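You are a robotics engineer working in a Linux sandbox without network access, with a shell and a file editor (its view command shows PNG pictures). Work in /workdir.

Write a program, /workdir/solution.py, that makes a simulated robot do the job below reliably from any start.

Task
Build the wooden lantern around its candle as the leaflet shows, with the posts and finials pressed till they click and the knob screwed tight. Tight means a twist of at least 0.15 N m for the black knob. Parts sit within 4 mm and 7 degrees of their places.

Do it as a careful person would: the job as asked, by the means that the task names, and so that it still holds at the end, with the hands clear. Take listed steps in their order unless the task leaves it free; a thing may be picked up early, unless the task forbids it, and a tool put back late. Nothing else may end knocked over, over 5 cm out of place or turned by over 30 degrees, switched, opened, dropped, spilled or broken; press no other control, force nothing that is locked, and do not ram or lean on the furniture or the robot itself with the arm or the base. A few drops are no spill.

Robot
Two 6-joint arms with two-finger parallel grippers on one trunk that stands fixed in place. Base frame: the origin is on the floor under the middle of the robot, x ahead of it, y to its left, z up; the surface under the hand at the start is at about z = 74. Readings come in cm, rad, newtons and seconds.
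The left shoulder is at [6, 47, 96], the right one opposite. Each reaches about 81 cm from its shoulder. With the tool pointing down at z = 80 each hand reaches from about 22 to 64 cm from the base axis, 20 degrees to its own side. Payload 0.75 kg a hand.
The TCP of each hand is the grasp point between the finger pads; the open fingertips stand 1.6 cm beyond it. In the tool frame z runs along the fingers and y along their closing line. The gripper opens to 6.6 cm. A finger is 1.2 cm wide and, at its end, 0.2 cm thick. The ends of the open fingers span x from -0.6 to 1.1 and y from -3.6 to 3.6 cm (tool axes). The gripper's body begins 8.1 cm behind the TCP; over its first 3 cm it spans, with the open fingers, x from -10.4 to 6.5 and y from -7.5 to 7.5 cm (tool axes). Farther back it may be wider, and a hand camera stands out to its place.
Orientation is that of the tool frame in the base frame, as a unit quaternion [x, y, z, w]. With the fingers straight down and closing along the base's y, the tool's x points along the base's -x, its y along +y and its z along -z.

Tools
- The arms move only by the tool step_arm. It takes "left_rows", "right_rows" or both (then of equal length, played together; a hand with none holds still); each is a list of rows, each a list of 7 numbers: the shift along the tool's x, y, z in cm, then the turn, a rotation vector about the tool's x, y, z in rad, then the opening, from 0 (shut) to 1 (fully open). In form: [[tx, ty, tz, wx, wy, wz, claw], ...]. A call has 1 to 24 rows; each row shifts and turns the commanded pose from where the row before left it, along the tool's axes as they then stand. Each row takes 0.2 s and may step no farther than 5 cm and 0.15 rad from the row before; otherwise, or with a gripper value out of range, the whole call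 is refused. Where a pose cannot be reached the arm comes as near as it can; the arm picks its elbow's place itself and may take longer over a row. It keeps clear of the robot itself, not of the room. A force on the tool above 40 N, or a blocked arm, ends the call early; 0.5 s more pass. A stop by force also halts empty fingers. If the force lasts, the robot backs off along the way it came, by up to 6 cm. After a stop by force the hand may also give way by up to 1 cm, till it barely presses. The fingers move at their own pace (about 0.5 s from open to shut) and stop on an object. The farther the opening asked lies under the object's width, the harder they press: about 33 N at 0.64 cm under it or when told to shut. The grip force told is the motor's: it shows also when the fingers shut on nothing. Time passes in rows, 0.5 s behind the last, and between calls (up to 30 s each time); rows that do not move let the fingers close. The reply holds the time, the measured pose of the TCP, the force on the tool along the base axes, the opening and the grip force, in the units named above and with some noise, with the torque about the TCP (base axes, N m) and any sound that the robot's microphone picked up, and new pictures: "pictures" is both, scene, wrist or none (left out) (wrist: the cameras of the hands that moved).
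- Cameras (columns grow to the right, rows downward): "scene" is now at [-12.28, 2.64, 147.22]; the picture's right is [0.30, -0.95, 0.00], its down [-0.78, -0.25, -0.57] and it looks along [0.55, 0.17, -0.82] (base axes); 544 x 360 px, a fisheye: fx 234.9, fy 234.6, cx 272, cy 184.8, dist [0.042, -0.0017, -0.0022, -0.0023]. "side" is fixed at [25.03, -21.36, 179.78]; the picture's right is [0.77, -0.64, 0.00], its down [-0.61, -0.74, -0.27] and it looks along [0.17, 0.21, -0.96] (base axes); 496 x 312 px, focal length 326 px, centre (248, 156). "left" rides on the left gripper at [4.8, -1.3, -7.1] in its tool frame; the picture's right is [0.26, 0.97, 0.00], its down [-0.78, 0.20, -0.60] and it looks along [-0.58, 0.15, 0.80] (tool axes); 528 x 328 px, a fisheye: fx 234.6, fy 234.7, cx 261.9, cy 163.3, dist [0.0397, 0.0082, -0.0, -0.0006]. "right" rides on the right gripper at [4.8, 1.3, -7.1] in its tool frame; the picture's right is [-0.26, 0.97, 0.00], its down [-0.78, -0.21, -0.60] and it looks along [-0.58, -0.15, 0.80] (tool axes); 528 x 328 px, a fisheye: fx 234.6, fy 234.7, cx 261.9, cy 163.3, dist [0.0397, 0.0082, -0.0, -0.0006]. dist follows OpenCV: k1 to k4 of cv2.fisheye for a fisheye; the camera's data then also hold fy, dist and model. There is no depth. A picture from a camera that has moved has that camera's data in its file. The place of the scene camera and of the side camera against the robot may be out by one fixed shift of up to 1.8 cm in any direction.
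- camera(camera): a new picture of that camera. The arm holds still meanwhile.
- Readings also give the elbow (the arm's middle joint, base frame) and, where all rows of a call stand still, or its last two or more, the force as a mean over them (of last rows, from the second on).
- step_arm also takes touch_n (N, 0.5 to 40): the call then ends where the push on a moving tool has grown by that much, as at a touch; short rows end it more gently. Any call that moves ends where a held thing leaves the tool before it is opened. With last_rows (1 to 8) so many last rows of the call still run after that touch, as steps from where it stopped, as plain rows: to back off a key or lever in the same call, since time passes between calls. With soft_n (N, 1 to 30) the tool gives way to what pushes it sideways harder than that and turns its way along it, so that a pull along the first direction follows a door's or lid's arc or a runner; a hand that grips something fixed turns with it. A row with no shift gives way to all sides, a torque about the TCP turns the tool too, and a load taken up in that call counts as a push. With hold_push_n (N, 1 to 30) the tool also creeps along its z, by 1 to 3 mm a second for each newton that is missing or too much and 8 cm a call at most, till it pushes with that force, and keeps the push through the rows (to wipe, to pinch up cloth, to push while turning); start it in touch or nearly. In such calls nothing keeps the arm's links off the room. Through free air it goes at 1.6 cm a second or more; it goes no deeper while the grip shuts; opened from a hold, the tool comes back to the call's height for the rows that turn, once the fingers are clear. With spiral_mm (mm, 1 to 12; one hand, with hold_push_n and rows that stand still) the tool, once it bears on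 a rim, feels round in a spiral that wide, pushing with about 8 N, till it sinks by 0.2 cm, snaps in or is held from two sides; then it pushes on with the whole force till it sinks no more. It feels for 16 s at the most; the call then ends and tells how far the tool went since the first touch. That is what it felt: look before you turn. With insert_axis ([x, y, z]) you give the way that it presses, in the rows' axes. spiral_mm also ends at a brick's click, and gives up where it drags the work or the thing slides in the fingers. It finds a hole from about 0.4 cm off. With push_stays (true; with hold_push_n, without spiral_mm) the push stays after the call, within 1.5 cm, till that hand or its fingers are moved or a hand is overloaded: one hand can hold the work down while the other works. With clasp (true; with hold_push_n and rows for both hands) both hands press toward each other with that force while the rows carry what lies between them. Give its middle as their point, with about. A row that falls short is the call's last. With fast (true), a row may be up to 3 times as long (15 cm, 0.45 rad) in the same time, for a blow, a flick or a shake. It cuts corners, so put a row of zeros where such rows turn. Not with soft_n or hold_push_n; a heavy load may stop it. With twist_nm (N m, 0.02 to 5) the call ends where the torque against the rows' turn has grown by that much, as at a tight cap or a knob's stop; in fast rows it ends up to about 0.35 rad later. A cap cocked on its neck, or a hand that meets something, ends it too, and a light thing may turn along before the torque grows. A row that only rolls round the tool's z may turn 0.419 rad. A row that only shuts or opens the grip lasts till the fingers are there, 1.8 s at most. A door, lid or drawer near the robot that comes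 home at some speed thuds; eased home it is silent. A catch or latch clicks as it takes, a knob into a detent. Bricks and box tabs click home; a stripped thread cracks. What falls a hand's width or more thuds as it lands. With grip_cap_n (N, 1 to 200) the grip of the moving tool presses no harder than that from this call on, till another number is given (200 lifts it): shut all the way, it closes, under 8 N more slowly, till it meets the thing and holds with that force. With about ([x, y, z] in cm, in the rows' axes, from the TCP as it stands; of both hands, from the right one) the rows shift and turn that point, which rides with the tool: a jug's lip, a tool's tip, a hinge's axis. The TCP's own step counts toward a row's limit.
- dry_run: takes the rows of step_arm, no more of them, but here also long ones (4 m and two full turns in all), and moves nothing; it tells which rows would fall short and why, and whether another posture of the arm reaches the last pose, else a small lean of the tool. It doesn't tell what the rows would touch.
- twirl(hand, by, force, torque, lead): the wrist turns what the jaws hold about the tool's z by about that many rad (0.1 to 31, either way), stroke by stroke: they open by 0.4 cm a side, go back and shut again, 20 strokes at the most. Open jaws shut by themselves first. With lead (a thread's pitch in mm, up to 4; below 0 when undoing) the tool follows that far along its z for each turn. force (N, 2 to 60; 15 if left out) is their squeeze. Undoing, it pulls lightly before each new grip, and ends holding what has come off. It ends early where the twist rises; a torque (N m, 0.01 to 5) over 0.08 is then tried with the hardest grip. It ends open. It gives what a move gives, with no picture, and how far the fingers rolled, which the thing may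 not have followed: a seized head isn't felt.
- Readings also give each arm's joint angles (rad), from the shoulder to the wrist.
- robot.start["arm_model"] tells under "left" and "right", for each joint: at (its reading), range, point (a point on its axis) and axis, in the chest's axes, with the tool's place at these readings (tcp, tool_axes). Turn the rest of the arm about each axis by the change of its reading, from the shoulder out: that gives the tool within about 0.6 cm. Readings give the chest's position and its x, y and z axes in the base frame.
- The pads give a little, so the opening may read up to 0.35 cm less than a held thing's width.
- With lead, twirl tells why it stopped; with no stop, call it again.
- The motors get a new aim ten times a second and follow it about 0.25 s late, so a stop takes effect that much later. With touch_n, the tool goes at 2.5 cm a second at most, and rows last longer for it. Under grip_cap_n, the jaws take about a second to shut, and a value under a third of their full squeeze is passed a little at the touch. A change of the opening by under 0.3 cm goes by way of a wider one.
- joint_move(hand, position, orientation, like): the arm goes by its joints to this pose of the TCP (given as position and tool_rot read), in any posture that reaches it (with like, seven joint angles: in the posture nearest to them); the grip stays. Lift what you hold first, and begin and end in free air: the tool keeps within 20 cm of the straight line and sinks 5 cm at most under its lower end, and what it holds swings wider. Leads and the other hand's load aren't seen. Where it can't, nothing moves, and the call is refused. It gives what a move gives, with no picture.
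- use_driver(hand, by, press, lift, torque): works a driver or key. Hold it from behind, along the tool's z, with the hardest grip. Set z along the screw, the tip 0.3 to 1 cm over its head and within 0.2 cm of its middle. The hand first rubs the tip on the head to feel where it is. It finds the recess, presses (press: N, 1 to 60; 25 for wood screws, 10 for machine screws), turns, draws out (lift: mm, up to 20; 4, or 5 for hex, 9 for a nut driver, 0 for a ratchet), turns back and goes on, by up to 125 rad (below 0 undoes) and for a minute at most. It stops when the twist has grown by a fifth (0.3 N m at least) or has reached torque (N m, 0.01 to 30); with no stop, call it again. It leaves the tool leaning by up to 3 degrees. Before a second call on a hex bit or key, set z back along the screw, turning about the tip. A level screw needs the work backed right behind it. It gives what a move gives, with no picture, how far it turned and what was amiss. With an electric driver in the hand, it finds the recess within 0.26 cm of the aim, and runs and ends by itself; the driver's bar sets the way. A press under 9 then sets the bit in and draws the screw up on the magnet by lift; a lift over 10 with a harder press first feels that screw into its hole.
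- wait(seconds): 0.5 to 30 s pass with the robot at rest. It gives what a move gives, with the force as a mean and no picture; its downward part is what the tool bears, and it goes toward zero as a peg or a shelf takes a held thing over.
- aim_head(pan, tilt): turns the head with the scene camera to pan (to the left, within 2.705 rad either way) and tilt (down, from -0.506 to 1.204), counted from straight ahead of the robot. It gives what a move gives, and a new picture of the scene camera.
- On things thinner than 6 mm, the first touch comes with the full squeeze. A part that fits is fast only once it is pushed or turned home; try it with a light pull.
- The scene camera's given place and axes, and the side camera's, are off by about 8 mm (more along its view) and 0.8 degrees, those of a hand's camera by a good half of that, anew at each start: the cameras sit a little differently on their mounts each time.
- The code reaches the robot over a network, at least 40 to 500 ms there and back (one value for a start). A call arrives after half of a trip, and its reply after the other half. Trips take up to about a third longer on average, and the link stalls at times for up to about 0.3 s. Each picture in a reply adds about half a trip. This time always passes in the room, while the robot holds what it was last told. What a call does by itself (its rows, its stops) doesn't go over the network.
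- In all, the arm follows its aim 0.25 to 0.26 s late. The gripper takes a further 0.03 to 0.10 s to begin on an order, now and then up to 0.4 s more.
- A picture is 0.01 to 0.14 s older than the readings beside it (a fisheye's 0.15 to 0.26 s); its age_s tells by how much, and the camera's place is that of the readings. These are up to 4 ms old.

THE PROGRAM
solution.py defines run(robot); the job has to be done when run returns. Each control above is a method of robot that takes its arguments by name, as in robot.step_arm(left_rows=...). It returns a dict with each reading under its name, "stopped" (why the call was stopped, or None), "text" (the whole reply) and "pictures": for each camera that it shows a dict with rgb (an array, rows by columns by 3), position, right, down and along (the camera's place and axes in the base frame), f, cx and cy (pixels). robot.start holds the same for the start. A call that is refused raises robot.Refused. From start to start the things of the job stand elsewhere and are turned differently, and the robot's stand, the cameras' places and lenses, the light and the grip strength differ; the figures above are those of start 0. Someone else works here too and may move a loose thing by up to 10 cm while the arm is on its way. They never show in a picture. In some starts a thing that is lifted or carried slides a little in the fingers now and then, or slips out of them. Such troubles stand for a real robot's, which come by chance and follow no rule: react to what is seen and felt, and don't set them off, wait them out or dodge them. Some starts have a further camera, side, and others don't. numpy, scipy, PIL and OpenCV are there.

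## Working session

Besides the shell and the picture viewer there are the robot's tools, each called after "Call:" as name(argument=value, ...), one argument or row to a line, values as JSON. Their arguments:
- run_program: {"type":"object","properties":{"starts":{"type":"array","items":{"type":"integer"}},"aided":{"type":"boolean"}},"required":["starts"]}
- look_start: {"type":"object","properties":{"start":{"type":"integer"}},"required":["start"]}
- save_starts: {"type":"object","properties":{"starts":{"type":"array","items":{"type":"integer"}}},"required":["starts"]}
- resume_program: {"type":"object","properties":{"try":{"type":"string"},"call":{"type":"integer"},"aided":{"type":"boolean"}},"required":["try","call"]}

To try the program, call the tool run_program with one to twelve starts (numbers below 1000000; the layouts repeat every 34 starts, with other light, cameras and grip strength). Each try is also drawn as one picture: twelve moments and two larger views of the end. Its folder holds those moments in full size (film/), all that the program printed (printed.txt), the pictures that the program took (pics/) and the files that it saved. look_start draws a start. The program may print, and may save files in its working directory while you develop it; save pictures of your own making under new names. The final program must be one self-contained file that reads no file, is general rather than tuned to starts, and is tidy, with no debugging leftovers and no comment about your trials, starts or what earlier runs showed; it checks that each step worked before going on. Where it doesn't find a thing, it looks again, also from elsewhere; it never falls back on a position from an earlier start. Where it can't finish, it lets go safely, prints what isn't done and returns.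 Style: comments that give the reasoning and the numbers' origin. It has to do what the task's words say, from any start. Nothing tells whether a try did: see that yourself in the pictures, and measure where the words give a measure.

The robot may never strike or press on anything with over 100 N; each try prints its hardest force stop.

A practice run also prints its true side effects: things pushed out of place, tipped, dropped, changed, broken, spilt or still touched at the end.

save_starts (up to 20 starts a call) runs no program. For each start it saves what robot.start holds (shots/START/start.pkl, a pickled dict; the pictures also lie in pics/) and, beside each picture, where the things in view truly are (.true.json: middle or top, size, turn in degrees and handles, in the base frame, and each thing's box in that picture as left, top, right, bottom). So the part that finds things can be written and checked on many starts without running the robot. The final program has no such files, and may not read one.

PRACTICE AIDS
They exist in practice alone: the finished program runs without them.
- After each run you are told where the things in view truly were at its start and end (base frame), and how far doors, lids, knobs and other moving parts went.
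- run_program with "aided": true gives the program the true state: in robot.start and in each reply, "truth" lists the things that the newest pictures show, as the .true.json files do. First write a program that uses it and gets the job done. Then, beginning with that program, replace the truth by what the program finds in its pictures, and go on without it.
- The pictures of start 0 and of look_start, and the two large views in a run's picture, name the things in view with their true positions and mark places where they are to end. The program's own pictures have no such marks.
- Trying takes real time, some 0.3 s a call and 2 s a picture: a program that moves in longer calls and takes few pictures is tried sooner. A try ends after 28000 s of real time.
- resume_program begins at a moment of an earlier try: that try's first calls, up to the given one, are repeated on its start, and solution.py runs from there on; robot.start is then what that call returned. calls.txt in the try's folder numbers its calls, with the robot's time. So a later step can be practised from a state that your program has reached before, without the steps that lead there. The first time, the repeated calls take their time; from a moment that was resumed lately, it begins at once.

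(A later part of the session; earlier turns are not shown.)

```bash
cd /workdir; wc -l src/*.py; cat src/i_job.py
```

```text
   193 src/a_geometry.py
   233 src/b_shapes.py
   428 src/c_vision.py
   168 src/d_finding.py
   124 src/e_room.py
   239 src/f_hand.py
   229 src/g_bench.py
   307 src/h_plan.py
   441 src/i_job.py
  2362 total


# ---------------------------------------------------------------- building

class Fitter:
    """Takes single parts and puts them in their seats."""
    TWIST = 0.22   # N m: the task's 0.15, with room for the error of the motors' torque
    PITCH = 0.15   # of the screw

    def __init__(self, bench):
        self.bench, self.world = bench, bench.world
        self.errand = None   # the plan at work, and where its part was taken

    def watch(self, plan):
        """Brings the other hand to where it sees the seat and is out of the way."""
        hand, bench, shape, seat = plan.hand, self.bench, plan.part.shape, plan.seat
        watcher, put, top = bench.other(hand), plan.goal @ plan.hold, seat.gates[0]
        poses = [shifted(put, height * UP) for height in (0, top + 1, top + 5)]
        poses += [T @ pose(-back * UP) for T in (put, plan.grasp()) for back in (0, 9)]
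        poses += [put @ spin for spin in turns(8) if seat.screwed]
        solids = [hand.solids(hand.posture(T)) for T in poses]
        keep_off = sum(solids, hand.solids() + [(shape, shifted(plan.goal, height * UP)) for height in (0, top + 3)])
        if seat.owner is not None:
            # The part's lower end and all round it, seen across the view of the hand's own camera.
            points = carry(plan.goal, [*box_corners((top + 0.7) * UP, np.array([*shape.half[:2] - 0.2, 0.6])),
                                       *box_corners(top * UP, np.array([*shape.half[:2] + 0.7, 2.5]))])
            screens = solids[1][::2] + [(finger_bodies(GRIPS[seat.kind][2]), shifted(put, top * UP))]
            screens += [(part.shape, part.pose()) for part in self.world.things if part.under(bench.base)]
            with contextlib.suppress(Trouble):   # the hand's own camera can do without it
                return bench.travel(watcher, bench.viewpoint(watcher, points, 0.55, keep_off, screens, along=put[:3, 1]))
        if Router(watcher, Room(keep_off), watcher.balls()).gap(watcher.q) < 4:
            bench.park(watcher)

    def sees(self, hand, part):
        sight = self.bench.look(hand).sights[part]
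        return sight.share > 0.4 or sight.worth.sum() < 8

    def approach(self, plan):
        """Brings the open fingers round the part, looking on the way: someone may have moved it."""
        hand, part, bench, away = plan.hand, plan.part, self.bench, back_off(plan.part.kind)
        hand.open(hand.OPEN)
        backs = [back for back in (11, 9, 7, 5.5) if np.isfinite(strain(hand.posture(plan.grasp() @ pose(-back * UP))))]
        bench.travel(hand, hand.joints(plan.grasp() @ pose(-max(backs + [away]) * UP)))
        part.loosen(bench.finder.doubt(part.kind, 0.1 if part.parent else 0.2))
        if not self.sees(hand, part):
            raise Missing(part)
        if not plan.lean[1, 2]:
            hand.open(plan.openings[0])
        hand.move(plan.grasp() @ pose(-(away - 1) * UP), step=1.6, tries=1)
        if not self.sees(hand, part):
            raise Missing(part)
        self.close_in(plan)

    def close_in(self, plan):
        for _ in range(3):
            plan.hand.move(plan.grasp(), step=0.8, tries=1)
            self.bench.look(plan.hand)
            if (abs(step_to(inverse(plan.grasp()) @ plan.hand.pose(), pose())[:3]) < [0.15, 0.15, 0.12]).all():
                return

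    def take(self, plan):
        hand, part = plan.hand, plan.part
        self.approach(plan)
        before = inverse(hand.pose()) @ part.pose() @ plan.lean
        hand.open(0)
        if not hand.grips(part):
            raise Trouble(f'the fingers closed to {hand.gap} cm on the {part.kind}')
        # The pads centre the part between them and turn it flat against them.
        grip = carry(before, GRIPS[part.kind][0] * UP)
        square = turn(cross(before[:3, :3] @ plan.hold[:3, 1], np.array([0.0, 1, 0])))
        part.put(pose(grip * [1, 0, 1], square) @ pose(-grip) @ before, np.zeros(6), hand.fingers)
        part.loosen([0.06, 0.03, 0.06, 0.006, 0.015, 0.01], about=grip)
        hand.held = part

    def lift(self, hand, seat):
        """Raises the held part straight up, till it is clear of the seat if it is in that."""
        inside = seat.owner is not None and seat.aside(hand.held) < 2
        height = max(seat.gates[0] - seat.height(hand.held), 0) if inside else 0
        hand.follow(hand.line(shifted(hand.pose(), max(height + 1.4, 2.5) * UP), 0.5), free=False)
        self.bench.look(hand)

    def check(self, hand, seat, touched=False):
        """Looks at the part and its seat from both hands. A touch may have moved either."""
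        bench = self.bench
        if touched:
            hand.held.loosen([0.04, 0.02, 0.06, 0.008, 0.02, 0.008], about=TIP / 2)
            bench.base.loosen(spread(0.15, 0.002, 0.0002, 0.015))
        shares, worths = np.transpose([bench.look(either).shows(bench.base) for either in (hand, bench.other(hand))])
        if seat.owner.kind != 'rack' and worths.max() > 30 and shares[worths > 30].max() < 0.3:
            raise Missing(bench.base)

    def enter(self, hand, seat, gate):
        """Brings the part's lower end through the gate, the height at which it can catch.

        The fits leave about as much room as the arm's scatter, and a part that is dragged over a
        rim only swings in the fingers. So it is aimed in free air and tried with a light touch,
        till it goes in. Where it lands on the rim tells how to aim the next time.
        """
        part, touched, aim, chance = hand.held, False, np.zeros(6), np.random.default_rng(0)
        for tries in range(30):
            hand.hover(nudged(seat.over(part, gate + (0.2 if tries else 0.3)), aim) @ inverse(part.local()), tries)
            if seat.aside(part, aim) > 0.15 and tries % 3 < 2 and not touched:
                continue
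            self.check(hand, seat, touched)
            touched = seat.aside(part, aim) < min(0.08 + 0.01 * tries, 0.2)
            if touched:
                depth = min(0.35, gate)
                held_up = hand.sink(seat.height(part) - gate + depth - (hand.pose() - hand.pose(hand.meant))[2, 3], 0.15)
                if held_up > 0.3 * depth:
                    self.check(hand, seat, touched)
                if seat.height(part) < gate - 0.5 * depth or seat.screwed and seat.aside(part) < 0.12:
                    return
                # A part that catches though it looks right is seen wrongly by a little; the aim then roams.
                roam = chance.normal(0, min(0.008 * tries, 0.07), 6) * [1, 1, 0, 0, 0, 0.1]
                aim = np.clip(0.85 * aim - 0.5 * seat.miss(part) + roam, -0.15, 0.15)
        raise Trouble(f'the {part.kind} does not go in')

    def lower(self, hand, seat, height):
        """Goes down to this height over the seat in short steps; tells whether nothing held the part up.

        A sound between two calls is lost, so the arm comes fully to rest where a click is due.
        """
        for step in itertools.chain((0.7, 1.0), itertools.repeat(1.5)):
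            left = seat.height(hand.held) - height - (hand.pose() - hand.pose(hand.meant))[2, 3]
            if hand.sink(np.clip(left, 0.01, step), 0.3, 5 if seat.clicks else 1) > 0.65:
                return False
            if left < step:
                return True

    def insert(self, hand, seat, short):
        """Brings the held part down into the seat, all but the last short bit."""
        part = hand.held
        gates = [gate for gate in seat.gates if gate < seat.height(part) + 0.2]
        for _ in range(6):
            if gates:
                self.enter(hand, seat, gates.pop(0))
            clear = self.lower(hand, seat, gates[0] + 0.3 if gates else -0.45 if seat.clicks else short - 0.2)
            if seat.clicks and seat.height(part) < 0.4 and self.click(hand):
                return
            self.check(hand, seat, touched=True)
            if not gates and seat.height(part) < short + (0.5 if seat.clicks or short else 0.2):
                return
            if not clear or not gates:
                gates.insert(0, seat.height(part))
        raise Trouble(f'the {part.kind} sticks')

    def click(self, hand):
        """Presses ever harder till the click is heard. The fingers slide along a part from about 24 N."""
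        for force in (4, 9, 15):
            if not self.bench.clicked():
                hand.press(force)
        return self.bench.clicked()

    def screw(self, plan):
        """Turns the knob, which rests on the screw's end, down its thread and tight.

        A stroke moves the last joint alone, and the grip is light: so the lantern is not dragged
        about, and the fingers slip once the knob is down. A tilted tool takes short strokes.
        """
        hand, knob, seat = plan.hand, plan.part, plan.seat
        first, last = hand.q[5] + np.array([-0.9, 0.9]) if plan.grip.tilt else (-2.6, 2.6)
        axes = hand.pose(np.append(hand.joints(plan.goal @ plan.hold, hand.q)[:5], first))[:3, :3]
        hold = pose(GRIPS['knob'][0] * UP - axes @ ((TIP[2] - GRIPS['knob'][1]) * UP), axes)
        for stroke in range(int(80 / (last - first))):
            feed = self.PITCH * (last - hand.q[5]) / (2 * np.pi)
            hand.open(0, squeeze=12)
            if not hand.grips(knob):
                raise Trouble('the knob is not between the fingers')
            hand.sink(feed + 0.15, 0.3)
            hand.roll(last, free=False)
            self.release(plan, max(seat.height(knob) - feed / 2, 0))
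            hand.roll(first)
            self.centre(plan, hold, stroke)
            if seat.height(knob) < 0.12:
                if self.tighten(plan):
                    return
                hand.roll(first)
                self.centre(plan, hold, stroke + 1)
        raise Trouble('the knob does not get tight')

    def centre(self, plan, hold, stroke):
        """Brings the open fingers round the knob on its screw, to well within a millimetre."""
        hand, knob, seat = plan.hand, plan.part, plan.seat
        for tries in range(4):
            hand.hover(shifted(hold, seat.over(knob, seat.height(knob))[:3, 3]), stroke + tries)
            self.check(hand, seat)
            if norm((shifted(hold, knob.pose()[:3, 3]) - hand.pose())[:3, 3] * [1, 1, 0.4]) < 0.08:
                return

    def tighten(self, plan):
        """Turns the knob on in small steps with the full grip; tells whether the twist is reached.

        The twist is counted from what the joint's own friction reads. A push keeps the lantern from turning along.
        """
        hand, twists = plan.hand, []
        for _ in range(4):
            hand.roll(hand.meant[5] + 0.03)
            twists.append(hand.twist)
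        friction = np.mean(twists)
        hand.open(0)
        hand.sink(0.6, 0.3)
        for step in range(16):
            hand.roll(hand.meant[5] + 0.06, free=False)
            twists.append(hand.twist - friction)
            if min(twists[-2:]) > self.TWIST:
                break
            if step % 4 == 3:
                self.bench.base.loosen(spread(0.15, 0.002, 0.0002, 0.08))
                self.bench.look(self.bench.other(hand))
        self.release(plan, 0)
        return min(twists[-2:]) > self.TWIST

    def release(self, plan, height):
        """Opens the fingers; from now on the part belongs to the seat's owner or to the table."""
        hand, part, seat, bench = plan.hand, plan.part, plan.seat, self.bench
        hand.open(plan.openings[1])
        hand.held = None
        if seat.owner is None:
            T = part.pose()
            part.put(upright([*T[:2, 3], seat.pose()[2, 3]], yaw_of(T)), bench.finder.doubt(part.kind, 0.2))
        else:
            part.put(inverse(seat.owner.pose()) @ seat.over(part, height), spread(0.04, 0.1, 0.006, 0.02), seat.owner)
            bench.base.loosen(spread(0.15, 0.002, 0.0002, 0.05 if seat.screwed else 0.015))

    def withdraw(self, plan):
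        plan.hand.move(plan.hand.pose() @ pose(-back_off(plan.part.kind) * UP), step=1.0, tries=1)
        plan.hand.open(Hand.OPEN)

    def let_go(self, plan, height=0.0):
        self.release(plan, height)
        self.withdraw(plan)

    def confirm(self, hand, part):
        """Makes sure that a part is where it was left."""
        hands = [hand, self.bench.other(hand)] if part.parent else [hand]
        for _ in range(2):
            sights = [self.bench.look(either).sights[part] for either in hands]
            if max(sight.share for sight in sights) > 0.45 or sum(sight.worth.sum() for sight in sights) < 8:
                return
            part.loosen(spread(0.3, 0.4 if part.parent else 0, 0.03, 0.1))
        raise Missing(part)

    def put(self, plan):
        """Brings the held part into the seat and leaves it there."""
        hand, part, seat, bench = plan.hand, plan.part, plan.seat, self.bench
        if not seat.has(part):
            bench.travel(hand, hand.joints(shifted(plan.goal, (seat.gates[0] + 1.2) * UP) @ inverse(part.local())))
            part.loosen([0.1, 0.02, 0.1, 0.004, 0.03, 0.006], about=TIP / 2)
        if seat.owner is None:
            bench.look(hand)
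            hand.move(seat.over(part, 0.6) @ inverse(part.local()), step=0.6)
            self.lower(hand, seat, -0.2)
        elif seat.screwed:
            self.check(hand, seat)
            if not seat.has(part):
                self.enter(hand, seat, seat.gates[0])
            self.screw(plan)
        else:
            self.check(hand, seat)
            self.insert(hand, seat, plan.grip.short)
        self.let_go(plan)
        self.confirm(hand, part)

    def begin(self, plan):
        part = plan.part
        self.watch(plan)
        racked = part.parent is not None and part.parent.kind == 'rack'
        origin = Seat(part.kind, part.parent, part.local(), [TENON]) if racked else Seat(part.kind, None, part.pose())
        self.errand = plan, plan.seat if plan.seat.has(part) else origin
        self.take(plan)

    def transfer(self, plan):
        self.begin(plan)
        if not plan.seat.has(plan.part):
            self.lift(plan.hand, plan.seat)
        self.put(plan)
        self.errand = None

    def slide(self, plan, poses):
        """Slides the base along the poses. Its peg is too short to carry it safely, so it is only just lifted."""
        hand = plan.hand
        self.begin(plan)
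        path = [hand.q]
        for T in poses:
            path += hand.line(shifted(T, 0.3 * UP) @ inverse(plan.part.local()), 1.0, path[-1], slow=False)
        hand.follow(path[1:], free=False)
        self.lower(hand, plan.seat, -0.1)
        self.let_go(plan)
        self.confirm(hand, plan.part)
        self.errand = None

    def recover(self):
        """After a trouble, leaves the hand open and in free air. What it still holds goes back to where it was."""
        plan, origin = self.errand
        hand, part, seat = plan.hand, plan.part, plan.seat
        slipped = hand.held and not hand.grips(part)
        if hand.held and not slipped:
            if part.kind == 'base' or seat.screwed and seat.has(part):
                self.let_go(plan, max(seat.height(part), 0))
            else:
                self.lift(hand, seat)
                hand.reckon()
                plan.seat, plan.goal = origin, origin.over(part, 0) if origin is seat else origin.pose()
                plan.openings = plan.openings[:1] * 2
                self.put(plan)
        else:
            if slipped:
                part.put(part.pose(), np.zeros(6))
            hand.held = None
            hand.open(max(plan.openings[0], hand.gap))
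            back = hand.pose() @ pose(-back_off(part.kind) * UP)
            if norm(hand.pose()[:3, 3] - part.middle()) < part.shape.radius + 4 and np.isfinite(strain(hand.posture(back))):
                hand.move(back, tries=1)
            hand.open(hand.OPEN)
        hand.reckon()
        self.errand = None
        if slipped:
            raise Missing(part)


class Builder:
    """Does the leaflet's steps in their order."""
    TRIES = 4

    def __init__(self, robot):
        self.bench = Bench(robot)
        self.world, self.planner, self.fitter = self.bench.world, Planner(self.bench), Fitter(self.bench)
        self.todo = ['survey', 'base'] + ORDER
        self.fitted, self.site = [], None
        self.lost = {}   # for each kind, where one was last seen that is no longer there

    def loose(self, kind):
        return [thing for thing in self.world.of(kind) if thing not in self.fitted]

    def seek(self, kind):
        """Makes sure that the parts of a kind that are still needed are known; at least one must be."""
        missing = self.todo.count(kind) - len(self.loose(kind))
        self.bench.search([kind] * missing, self.lost.pop(kind, None), [], 6 if self.loose(kind) else 14)
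        if not self.loose(kind):
            raise Trouble(f'the {kind} is not to be found')

    def pairs(self, kind, base, roof=None):
        """The loose parts of a kind, each with a free seat.

        Racks are emptied from the front and seats are filled from the back: nothing then blocks reach or view.
        """
        side = SHOULDER['right' if kind == 'finial' else 'left']
        seats = [seat for seat in seats_for(kind, base, roof) if not any(seat.has(part) for part in self.fitted if part.kind == kind)]
        begun = [(part, seat) for part in self.loose(kind) for seat in seats if seat.has(part)]
        return begun or list(zip(sorted(self.loose(kind), key=lambda part: norm(part.pose()[:3, 3] - SHOULDER['left'])),
                                 sorted(seats, key=lambda seat: -norm(seat.pose()[:3, 3] - side))))

    def make_room(self, part, seat, taken):
        """Sets a part aside if it lies on ground that is taken, or will be hard to bring to its seat when its turn comes."""
        before, base = set(ORDER[:ORDER.index(part.kind)]), Seat('base', None, self.site)
        lantern = [(SHAPES[kind], seat.pose()) for kind in sorted(before) for seat in seats_for(kind, base)] + [(SHAPES['base'], self.site)]
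        for _ in range(3):
            plan = self.planner.plan(part, seat, self.bench.placed([part, *self.world.of('base', *before)]) + lantern, taken)
            if plan is None:
                return
            self.fitter.transfer(plan)

    def move_base(self):
        base = self.bench.base
        self.site = self.planner.site(base)
        site, way = Seat('base', None, self.site), self.planner.slide(base.pose(), self.site)
        taken = Room([(base.shape, T) for T in way])
        # Tall things go first, and what lies in the way before what only has to change hands.
        pairs = [pair for kind in dict.fromkeys(LOOSE) for pair in self.pairs(kind, site)]
        for part, seat in sorted(pairs, key=lambda pair: (self.planner.clear_of(pair[0].kind, pair[0].pose(), taken), -pair[0].shape.height)):
            self.make_room(part, seat, taken)
        for _ in range(3):
            if apart(base.pose(), self.site) < 2:
                return
            way = self.planner.slide(base.pose(), self.site)
            plan = self.planner.plan(base, site, via=[(0, T) for T in way[2:-2]])
            self.fitter.slide(plan, way[:1 + np.argmin([apart(T, plan.goal) for T in way])])
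        raise Trouble('the base does not come along')

    def add(self, kind):
        self.seek(kind)
        part, seat = self.pairs(kind, self.bench.base, next((part for part in self.fitted if part.kind == 'roof'), None))[0]
        again, sounds = seat.has(part), len(self.bench.heard)
        for _ in range(4):
            plan = self.planner.plan(part, seat)
            self.fitter.transfer(plan)
            if plan.seat is seat:
                break
        if seat.height(part) > 0.25 or seat.aside(part) > 0.35:
            raise Trouble(f'the {kind} is not quite in its place')
        # A part that is down and stays silent when it is pressed a second time has clicked unheard.
        if seat.clicks and not self.bench.clicked() and not (again and sounds == len(self.bench.heard)):
            raise Trouble(f'the {kind} has not clicked')
        self.fitted.append(part)

    def step(self, name):
        if name == 'survey':
            self.bench.survey()
        elif name == 'look for the base':
            self.bench.find_lantern()
            if not self.fitted and self.todo[1] != 'base':
                self.todo.insert(1, 'base')
        elif name == 'base':
            self.move_base()
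        else:
            self.add(name)

    def attempt(self, action, *arguments):
        """Tells whether the action went through; if not, prints why."""
        try:
            action(*arguments)
            return True
        except Trouble as trouble:
            print(f'Trouble: {trouble}')
            if isinstance(trouble, Missing) and trouble.thing.kind == 'base':
                self.todo[:0] = ['look for the base'] * (self.todo[0] != 'look for the base')
            elif isinstance(trouble, Missing) and trouble.thing in self.world.things:
                self.lost[trouble.thing.kind] = np.array([*trouble.thing.middle()[:2], TABLE + 1])
                self.world.things.remove(trouble.thing)
            return False

    def build(self):
        failures = collections.Counter()   # by the number of steps left
        while self.todo and failures[len(self.todo)] < self.TRIES:
            name, left = self.todo[0], len(self.todo)
            if self.attempt(self.step, name):
                self.todo.pop(0)
                if name in ORDER:
                    self.bench.heard.clear()
            else:
                failures[left] += 1
            for _ in range(3):
                if self.fitter.errand:
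                    self.attempt(self.fitter.recover)
        for hand in self.bench.hands.values():
            self.attempt(self.bench.park, hand)
        print('Not done: ' + ', '.join(self.todo) if self.todo else 'The lantern is built.')


def run(robot):
    Builder(robot).build()
```

```bash
cd /workdir; cat src/f_hand.py src/g_bench.py
```

```text
# ---------------------------------------------------------------- one arm

def camera_pose(data):
    U, _, V = np.linalg.svd(np.array([data['right'], data['down'], data['along']]).T)
    return pose(data['position'], U @ V)


class Hand:
    """Moves one arm, whose joints trail their commands by friction and sag.

    A joint only follows once its command leads it by a certain angle. That lead is added to each
    command, for the direction that the joint is to go in, and is learnt anew from each free move.
    """
    # The leads in rad, measured on these arms: the middle between both directions and half their
    # difference, each as a constant and as a share of the joint's load.
    SAG = np.array([[0, -4, -4, 0, -1, 1], [0, -9.5, -8, 0, 0, 0]]) / 1000
    PLAY = np.array([[2.1, 3.5, 2.5, 1.2, 2, 1.2], [0, 7.5, 5, 0, 0, 0]]) / 1000
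    SCATTER = np.array([1.2, 2, 2.5, 3, 3.5, 3]) / 1000   # of a lead from move to move
    STIFFNESS = np.array([70, 265, 240, 70, 190, 20])   # N m a rad, measured by pressing
    TICK = 0.00153   # the step of the joint readings
    OPEN = 6.6

    def __init__(self, robot, world, side, hands, heard):
        self.robot, self.side, self.hands, self.heard = robot, side, hands, heard
        start = robot.start
        self.wrist = Wrist(world, side, self.angles(start))
        mount = inverse(self.told(start)) @ camera_pose(start['pictures'][side])
        self.camera = Camera(world, mount, [0.35, 0.35, 0.5] + [0.006] * 3, self.wrist)   # the task's mounting error
        self.fingers = Thing(world, 'fingers', pose(), [0.08] * 3 + [0.002] * 3, self.wrist)
        self.claw, self.squeeze, self.held = 1.0, 200, None
        self.way, self.learnt = np.zeros(6), np.zeros((6, 2))   # for each joint: more sag, more play
        self.unsure = np.tile(np.diag([0.003, 0.002]) ** 2, (6, 1, 1))
        self.read(start)
        self.assume(self.q)
        self.window = Picture(start['pictures'][side], self.camera)
        self.hide(self.window)
        self.window.free = cv2.erode(self.window.free, np.ones((21, 21)))   # aims miss by some 10 px

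    def told(self, reply):
        return pose(reply[f'{self.side}_position'], Rotation.from_quat(reply[f'{self.side}_tool_rot']).as_matrix())

    def angles(self, reply):
        """The joint angles. They read in steps of 1.5 mrad; the tool's pose is told more finely and fills these in."""
        q = np.array(reply[f'{self.side}_joint angles'])[READINGS] * SIGNS[self.side]
        weights = 0.0005 / np.repeat([0.01, 0.0007], 3)
        slopes = np.vstack([jacobian(self.side, q) * weights[:, None], np.eye(6)])
        misses = np.pad(step_to(self.told(reply), linkage(self.side, q)[0]) * weights, (0, 6))
        return q + np.linalg.lstsq(slopes, misses, rcond=None)[0]

    @property
    def q(self):
        return self.wrist.q

    def read(self, reply):
        q = self.angles(reply)
        if abs(q - self.q).max() > 0.0006:   # less than that is the readings' own noise
            self.wrist.read(q)
        self.gap = reply[f'{self.side}_finger_gap']
        self.twist = -self.told(reply)[:3, 2] @ reply[f'{self.side}_torque']   # against a forward roll

    def call(self, tool, **arguments):
        try:
            reply = getattr(self.robot, tool)(**arguments)
        except self.robot.Refused as refusal:
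            self.assume(self.q)
            raise Trouble(f'{tool} was refused: {refusal}') from None
        for hand in self.hands.values() if tool != 'camera' else ():
            hand.read(reply)
        self.heard += [sound for line in re.findall('heard: (.*)', reply['text']) for sound in line.split(', ')]
        return reply

    def pose(self, q=None):
        """Where the fingers truly are, now or at the readings q."""
        return self.wrist.pose(q) @ self.fingers.local()

    def posture(self, T):
        """Roughly the readings at any number of poses; good enough to judge their strain."""
        errors = self.wrist.world.x[self.wrist.errors]
        return joints_for(self.side, pose(-errors[9:12]) @ T) - errors[:6]

    def joints(self, T, near=None):
        """The readings at which the fingers truly have the pose T, by Newton's method."""
        q = self.posture(T) if near is None else near
        for _ in range(6):
            miss = step_to(T, self.pose(q))
            if norm(miss * [1, 1, 1, 20, 20, 20]) < 0.005:
                break
            q = q + np.clip(np.linalg.solve(jacobian(self.side, q), miss), -0.3, 0.3)
        if norm(miss[:3]) > 0.1 or q[2] < CRANK + 0.2 or q[4] < 0.12 or (q < LOWEST).any() or (q > HIGHEST).any():
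            raise Trouble(f'the {self.side} hand cannot reach there')
        return q

    def grips(self, part):
        """Whether the shut fingers have the part between them; the task says that the pads give by up to 0.35 cm."""
        return max(GRIPS[part.kind][2] - 0.4, 0.2) < self.gap < GRIPS[part.kind][2] + 0.3

    def balls(self, gap=None):
        load = self.held and (self.held.shape, inverse(self.pose()) @ self.held.pose())
        return bulk(self.gap if gap is None else gap, load)

    def solids(self, q=None):
        """The hand and forearm as obstacles for the other hand."""
        _, points, axes = linkage(self.side, self.q if q is None else q)
        forearm = pose(points[2], np.c_[cross(axes[2], axes[3]), axes[2], axes[3]])
        return [(SHAPES['gripper'], self.pose(q)), (SHAPES['fingers'], self.pose(q)), (SHAPES['forearm'], forearm)]

    def lead(self, q, way):
        load = loads(self.side, q)
        return (self.SAG[0] + self.SAG[1] * load + self.learnt[:, 0]
                + way * (self.PLAY[0] + self.PLAY[1] * abs(load) + self.learnt[:, 1]))

    def learn(self, before, asked):
        """A small Kalman filter for each joint. One that has stuck shows only that it needs more than it got."""
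        surprise = self.command - self.q - self.lead(self.q, self.way)
        stuck = abs(self.q - before) < 0.5 * self.TICK
        self.unsure += np.diag([0.0006, 0.0002]) ** 2 * (1 + 10 * min(norm(self.q - before), 1))
        for k in np.flatnonzero(asked & ~(stuck & (surprise * self.way < 0))):
            lever = np.array([1, self.way[k]])
            gain = self.unsure[k] @ lever / (lever @ self.unsure[k] @ lever + self.SCATTER[k] ** 2)
            self.learnt[k] += gain * np.clip(surprise[k] + stuck[k] * self.way[k] * self.TICK, -0.01, 0.01)
            self.unsure[k] -= np.outer(gain, lever @ self.unsure[k])

    def rows(self, command):
        """The rows from the last command to this one, each within the tool's limits.

        The robot keeps steps to 0.01 cm and 0.01 degree; they are rounded here, or the remainders would add up.
        """
        count, rows = int(apart(self.aim, linkage(self.side, command)[0]) / 3.6) + 1, []
        for q in np.linspace(self.command, command, count + 1)[1:]:
            step = step_to(inverse(self.aim) @ linkage(self.side, q)[0], pose())
            shift, spin = step[:3].round(2), np.radians(np.degrees(step[3:]).round(2))
            self.aim = self.aim @ pose(shift, turn(spin))
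            rows.append([*shift.tolist(), *spin.tolist(), self.claw])
        self.command = command
        return rows

    def play(self, rows, **options):
        for k in range(0, len(rows), 24):
            reply = self.call('step_arm', **{f'{self.side}_rows': rows[k:k + 24]}, pictures='none', **options)
            if reply['stopped'] or 'out of reach' in reply['text']:
                self.assume(self.q)
                raise Trouble(f'the {self.side} arm was stopped: {reply["stopped"] or "out of reach"}')

    def follow(self, path, free=True, start=None, rest=1):
        """Takes the joints through the readings of the path, and rests for some rows. Only a free move teaches their leads."""
        rows, before, moved = [], self.q, np.zeros(6, bool)
        at = self.q if start is None else start
        for q in path:
            going = abs(q - at) > 0.5 * self.TICK
            self.way, at, moved = np.where(going, np.sign(q - at), self.way), np.where(going, q, at), moved | going
            rows += self.rows(np.where(moved, q + self.lead(q, self.way), self.command))
        self.meant = path[-1]
        self.play(rows + [row for _ in range(rest) for row in self.rows(self.command)])
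        if free:
            self.learn(before, moved)

    def line(self, T, step, q=None, slow=True):
        """Readings along the straight line to T, from here or from the readings q, slowing down towards its end."""
        start, path, done = self.pose(q), [self.q if q is None else q], 0.0
        length = apart(start, T) + 1e-6
        while done < length:
            done = min(done + min(step, 0.12 + 0.5 * (length - done) if slow else step), length)
            path.append(self.joints(nudged(start, step_to(T, start) * done / length), path[-1]))
        return path[1:]

    def move(self, T, step=1.0, within=0.3, tries=3):
        """Goes straight to T through free air, and makes good what is missing."""
        for _ in range(tries):
            self.follow(self.line(T, step))
            if apart(self.pose(), T) < within:
                return

    def open(self, gap, squeeze=200):
        """Sets the fingers' gap, and the most that they may squeeze with in N; 200 is no limit."""
        claw = float(np.clip(gap / self.OPEN, 0, 1))
        if (claw, squeeze) != (self.claw, self.squeeze):
            self.claw, self.squeeze = claw, squeeze
            self.play(self.rows(self.command) + self.rows(self.command), grip_cap_n=squeeze)

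    def roll(self, angle, free=True):
        """Takes the last joint alone to this reading."""
        self.follow(np.linspace(self.meant, [*self.meant[:5], angle], 3)[1:], free, self.meant)

    def hover(self, T, tries):
        """Comes down to T from just above it, with every joint wound up in the way that it takes downwards.

        That repeats to half a millimetre. The leads become the mean of what these tries have needed.
        """
        q = self.joints(T, self.q)
        down = -np.linalg.inv(jacobian(self.side, q))[:, 2]
        self.way = self.way if tries else np.where(down < 0, -1.0, 1.0)
        above = q - 0.5 * down - 0.005 * self.way
        back, forth = (above + self.lead(q, sign * self.way) for sign in (-1, 1))
        commands = [(self.command + back) / 2, back, back, (back + forth) / 2, *np.linspace(forth, forth + q - above, 5)]
        self.meant = q
        self.play([row for command in commands + commands[-1:] for row in self.rows(command)])
        self.learnt[:, 0] += (q - self.q) / (min(tries, 2) + 1.2)

    def sink(self, depth, step, rest=1):
        """Goes on straight down from where the last move was meant to end; returns how far it is held up."""
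        path = self.line(shifted(self.pose(self.meant), -depth * UP), step, self.meant, slow=False)
        self.follow(path, False, self.meant, rest)
        return self.pose()[2, 3] - self.pose(self.meant)[2, 3]

    def press(self, force):
        """Presses down that much harder for a moment, by loading each joint with its share of the force."""
        before, more = self.command, -force * jacobian(self.side, self.q)[2] / 100 / self.STIFFNESS
        self.play([row for share in (0.3, 0.7, 1, 1, 1, 1, 1, 0.7, 0.3, 0, 0, 0) for row in self.rows(before + share * more)])

    def assume(self, command):
        self.command, self.meant, self.aim = command, self.q, linkage(self.side, command)[0]

    def reckon(self):
        """Gives the arm a command that is known here: rows only tell it steps from its last one."""
        self.assume(self.q + self.lead(self.q, np.zeros(6)))
        self.call('joint_move', hand=self.side, position=self.aim[:3, 3].tolist(),
                  orientation=Rotation.from_matrix(self.aim[:3, :3]).as_quat().tolist(),
                  like=np.insert(self.command * SIGNS[self.side], 2, 0).tolist())

    def sees(self, poses, points):
        """Which of the points the camera would show beside the open fingers, from each of the hand's poses."""
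        cameras = poses @ self.camera.local()
        spots = self.window.pixels(carry(self.window.T, (points - cameras[:, None, :3, 3]) @ cameras[:, :3, :3]))
        return self.window.has(self.window.free, spots)

    def hide(self, picture):
        """Leaves this hand and its forearm out of the picture."""
        own = picture.camera is self.camera
        for side in (-1, 1):
            corners = [carry(self.pose(), section) for section in finger_corners(self.gap, side)]
            for near, far in zip(corners, corners[1:]):
                picture.blot(picture.free, np.vstack([near, far]), 3 if own else 1)
        for shape, T in [] if own else self.solids()[::2]:
            for block in shape.blocks:
                corners = carry(T, box_corners(*block))
                if (carry(inverse(picture.T), corners)[:, 2] > 1).all():
                    picture.blot(picture.free, corners, 2)


# ---------------------------------------------------------------- looking about

class Bench:
    """Both hands, and what their cameras have shown of the table."""
    # The right hand's first views, mirrored for the left: the TCP from the middle between the
    # trays, tilt and roll. The first shows both trays and the base; then the roll changes by
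    # degrees, so that each view's error is small by what the ones before have taught.
    SURVEY = [(0, -16, 27, 0.6, -2.9), (8, -40, 27, 0.6, -2.9), (-8, -52, 27, 0.5, -2.9), (-14, -10, 28, 0.5, -2.9),
              (-6, -24, 24, 0.15, -1.7), (-14, -10, 24, 0.2, -0.7), (-18, -26, 24, 0, 0.9), (-20, -46, 26, -0.2, 0)]
    CLEAR_VIEWS = unit(np.array([[-0.22, 0, 1], [-0.42, 0, 1]]))   # in the tool frame: over and between the fingertips
    SLIDES = np.diag([0.8, 0.8, 0, 0, 0, 0.1])[[0, 1, 5]]   # about as far as a hand's camera follows edges

    def __init__(self, robot):
        self.world, self.hands, self.head, self.heard = World(), {}, None, []
        self.finder, self.surveyed = Finder(self.world), 0
        self.stand = self.world.add('stand', pose(), np.zeros(6))
        for side in HANDS:
            self.hands[side] = Hand(robot, self.world, side, self.hands, self.heard)

    @property
    def base(self):
        return self.world.of('base')[0]

    def clicked(self):
        """A post or finial snaps as it goes home, and pops if it is drawn out again."""
        return [sound for sound in self.heard if sound in ('snap', 'pop')][-1:] == ['snap']

    def other(self, hand):
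        return self.hands['left' if hand.side == 'right' else 'right']

    def visible(self):
        """The things whose shapes are known well enough to steer by."""
        return [thing for thing in self.world.things if thing.kind not in ('leaflet', 'wall', 'stand')]

    def placed(self, without=()):
        """Shapes and poses of all that is not in a hand."""
        return [(thing.shape, thing.pose()) for thing in self.world.things
                if thing not in without and not any(thing is hand.held for hand in self.hands.values())]

    def travel(self, hand, q):
        room = Room(self.placed() + self.other(hand).solids())
        if abs(q - hand.q).max() > hand.TICK:
            hand.follow(Router(hand, room, hand.balls()).way(hand.q, q))

    def aimed(self, hand, place, tilt, roll):
        """The readings for a pose that is given for the right hand, or its mirror image for the left."""
        sign = 1 if hand.side == 'right' else -1
        place = np.array(place) * [1, sign, 1]
        way = place - SHOULDER[hand.side]
        return hand.posture(pose(place, tool_axes(np.arctan2(way[1], way[0]), tilt, sign * roll)))

    def park(self, hand):
        self.travel(hand, self.aimed(hand, (30, -50, 108), 0, 0))

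    def look(self, hand, tries=2):
        """Takes a picture with a hand's camera and learns from it."""
        picture = Picture(hand.call('camera', camera=hand.side)['pictures'][hand.side], hand.camera)
        if hand.gap > 3 and not hand.held:
            hand.fingers.shape = finger_shape(hand.gap)
            self.world.study(picture, [hand.fingers], 1)
        for either in self.hands.values():
            either.hide(picture)
        world = self.world
        things = self.visible()
        before = world.x.copy(), world.P.copy()
        picture.sights = world.study(picture, things, tries)
        for thing, slips, least in self.slips():
            share, worth = picture.shows(thing)
            if share < least and worth > 12:
                better, unknowns = world.trace(picture, thing, slips)
                if better > max(share + 0.08, 0.5):
                    world.x, world.P = before
                    world.x[thing.unknowns] = unknowns
                    world.P[thing.unknowns, thing.unknowns] += 0.1 * slips.T @ slips
                    before = world.x.copy(), world.P.copy()
                    picture.sights = world.study(picture, things, tries)
        return picture

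    def slips(self):
        """What can move unfelt: a part in the fingers, and the base on the table.

        Each comes with its three likeliest steps, and the share of its edges below which these are tried.
        """
        for part in filter(None, (hand.held for hand in self.hands.values())):
            pivot = np.array([0, 0.1, 0])
            yield part, np.array([[*cross(pivot, part.local()[:3, 3] - TIP / 2), *pivot], [0.4, 0, 0, 0, 0, 0], [0, 0, 0.5, 0, 0, 0]]), 0.6
        for base in self.world.of('base'):
            if base.parent is None:
                yield from ((base, size * self.SLIDES, least) for size, least in ((1, 0.6), (2.5, 0.3)))

    def look_with_head(self):
        data = self.hands['left'].call('aim_head', pan=0, tilt=0.9)['pictures']['scene']
        self.head = self.head or Camera(self.world, camera_pose(data), [0.8] * 3 + [0.012] * 3)   # the task's error
        picture = Picture(data, self.head)
        for hand in self.hands.values():
            hand.hide(picture)
        return picture

    def find_trays(self):
        """Finds the large things from the head, and with them what stands in the trays' racks."""
        world, picture = self.world, self.look_with_head()
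        trays, bases = (self.finder.guesses(kind, [picture], count, []) for kind, count in (('tray', 2), ('base', 1)))
        if len(trays) < 2 or not bases:
            raise Trouble('the trays and the base are not to be seen')
        rough, exact = spread(1.5, 0.02, 0.002, 0.08), spread(0.2, 0.01, 0.001, 0.005)
        left, right = (world.add('tray', T, rough) for _, T in sorted(trays, key=lambda guess: -guess[1][1, 3]))
        world.add('base', bases[0][1], rough)
        rack = world.add('rack', pose(), exact, left)
        world.add('sticks', pose(), exact, right)
        for x in RACK_PLACES:
            world.add('post', pose((x, POST_ROW, TRAY_FLOOR)), spread(0.1, 0.01, 0.006, 0.02), rack)
            world.add('panel', upright((x, PANEL_ROW, TRAY_FLOOR), np.pi / 2), spread(0.15, 0.01, 0.015, 0.015), rack)
        world.study(picture, world.of('tray', 'base'))
        self.finder.find_leaflet(picture)
        world.add('wall', shifted(pose(right.pose()[:3, 3]), (0, -42, 0)), np.zeros(6))   # the nearest that the wall stands
        return picture

    def find_lantern(self):
        """Follows the base, with all that stands on it, to where it has been pushed."""
        for hand in self.hands.values():
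            self.park(hand)
        picture, base = self.look_with_head(), self.base
        share, unknowns = self.world.trace(picture, base, 6 * self.SLIDES)
        if share < 0.4:
            raise Trouble('the base is not to be found')
        base.put(nudged(base.nominal, np.array(unknowns)), spread(0.5, 0.02, 0.002, 0.05))
        self.world.study(picture, self.visible())

    def sweep(self):
        """Pictures of the whole table from both hands."""
        middle = np.mean([tray.pose()[:3, 3] for tray in self.world.of('tray')], 0)
        pictures = []
        for hand in self.hands.values():
            self.park(self.other(hand))
            for *offset, tilt, roll in self.SURVEY:
                q = self.aimed(hand, middle * [0.5, 0.5 if hand.side == 'right' else -0.5, 1] + [26, 0, 0] + offset, tilt, roll)
                if np.isfinite(strain(q)):
                    self.travel(hand, q)
                    pictures.append(self.look(hand, tries=8))
        return pictures

    def survey(self):
        world, finder = self.world, self.finder
        world.things = [self.stand]
        for hand in self.hands.values():
            hand.reckon()
        for hand in self.hands.values():
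            self.park(hand)
        from_head = self.find_trays()
        pictures = self.sweep()
        world.study(from_head, world.of('tray', 'base', 'rack', 'post', 'panel'))
        for picture in pictures:
            world.anchor(picture, self.visible())
        pictures.append(from_head)
        finder.find_front_edge(pictures)
        missing = list(LOOSE)
        for thing in finder.find(LOOSE, pictures):
            missing.remove(thing.kind)
        # What is still missing after a few more views is hidden, and is sought again when it is needed.
        self.search(missing, None, pictures, 5)
        self.surveyed = finder.coverage(pictures)[1]

    def search(self, kinds, near, pictures, views):
        """Looks for things: from several sides round the place where they were last, then where the table was seen least."""
        kinds, targets = list(kinds), []
        for view in range(views):
            if not kinds:
                break
            target = near if near is not None and view < 3 else self.least_seen(pictures, targets, near)
            targets.append(target)
            hands = sorted(self.hands.values(), key=lambda hand: norm(target - SHOULDER[hand.side]))
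            hand = hands[target is near and view == 2]
            with contextlib.suppress(Trouble):
                eyes = [picture.T[:3, 3] for picture in pictures if picture.q is not None]
                self.travel(hand, self.viewpoint(hand, box_corners(target, np.array([7, 7, 0])), 1.25,
                                                 self.other(hand).solids(), self.placed(), unlike=eyes))
                pictures.append(self.look(hand, tries=8))
                for thing in self.finder.find(kinds, pictures):
                    kinds.remove(thing.kind)

    def least_seen(self, pictures, tried, near):
        grid, weight = self.finder.coverage(pictures)
        need = np.exp(-(weight + self.surveyed * (near is None)) / 0.25) * self.finder.on_table(grid, 1)
        need *= (np.minimum(*(norm(grid - shoulder) for shoulder in SHOULDER.values())) < 80) & (abs(grid[..., 1] + 4) < 58)
        for thing in self.world.of('base', 'roof', 'leaflet'):   # nothing shows under or behind these
            beyond = abs(carry(inverse(upright(thing.pose()[:3, 3], yaw_of(thing.pose()))), grid)[..., :2])
            need *= (beyond > [15 if thing.kind == 'leaflet' else 7, thing.shape.half[1]]).any(-1)
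        need = cv2.blur(need, (9, 9)) / (1 + (0 if near is None else norm(grid - near) / 25))
        for target in tried:
            need *= 0.3 + 0.7 * ramp(norm(grid - target), 6, 16)
        return grid[np.unravel_index(need.argmax(), need.shape)]

    def viewpoint(self, hand, points, slope, keep_off=(), in_the_way=(), along=None, unlike=()):
        """A posture in which the camera looks down on the points at about this slope.

        The hand stays clear of the shapes to keep off. It looks rather along a level line, if one
        is given, and not from where the eyes were that it is to be unlike.
        """
        target, mount = points.mean(0), hand.camera.local()[:3, 3]
        way, poses = target - SHOULDER[hand.side], [hand.pose()]
        for swing, tilt, roll in itertools.product(np.arange(-0.9, 1, 0.3), np.arange(0, 1.5, 0.2), (0, -0.8, 0.8, -1.6, 1.6, -2.7, 2.7)):
            R = tool_axes(np.arctan2(way[1], way[0]) + swing, tilt, roll)
            poses += [pose(target - R @ (distance * aim + mount), R) for distance in (19, 22, 26, 30, 35) for aim in self.CLEAR_VIEWS]
        poses = np.array(poses)
        postures, eyes = hand.posture(poses), poses[:, :3, 3] + poses[:, :3, :3] @ mount
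        postures[0] = hand.q
        rays, travel = unit(eyes - target), norm((postures - hand.q) * [1, 1, 1, 0.5, 0.5, 0.3])
        shown = hand.sees(poses, points)
        costs = (0.5 * strain(postures) + norm(eyes - target) / 8 + 4 * (np.arcsin(rays[:, 2]) - slope) ** 2
                 + 0.2 * travel + 0.3 * (travel > 0) + 6 * (1 - shown.mean(1)))
        if along is not None:
            costs += 1.5 * (1 - (unit(rays[:, :2]) @ unit(along[:2])) ** 2)
        for eye in unlike:
            costs += 6 * ramp(rays @ unit(eye - target), 0.8, 1)
        router = Router(hand, Room(self.placed() + list(keep_off)), bulk(hand.OPEN))
        screens = [(shape, inverse(T)) for shape, T in [*in_the_way, (self.stand.shape, pose())]]
        best, tested = (np.inf, None), 0
        for k in np.argsort(costs):
            if costs[k] >= best[0] or tested > 60:
                break
            gap = router.gap(postures[k])
            if gap > 2.0:
                hidden = np.any([shape.hides(carry(back, points), carry(back, eyes[k])) for shape, back in screens], 0)
                best, tested = min(best, (costs[k] + 0.5 * max(4 - gap, 0) + 5 * (hidden & shown[k]).mean(), k)), tested + 1
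        if best[1] is None:
            raise Trouble(f'the {hand.side} hand finds no place to look from')
        return postures[best[1]]
```

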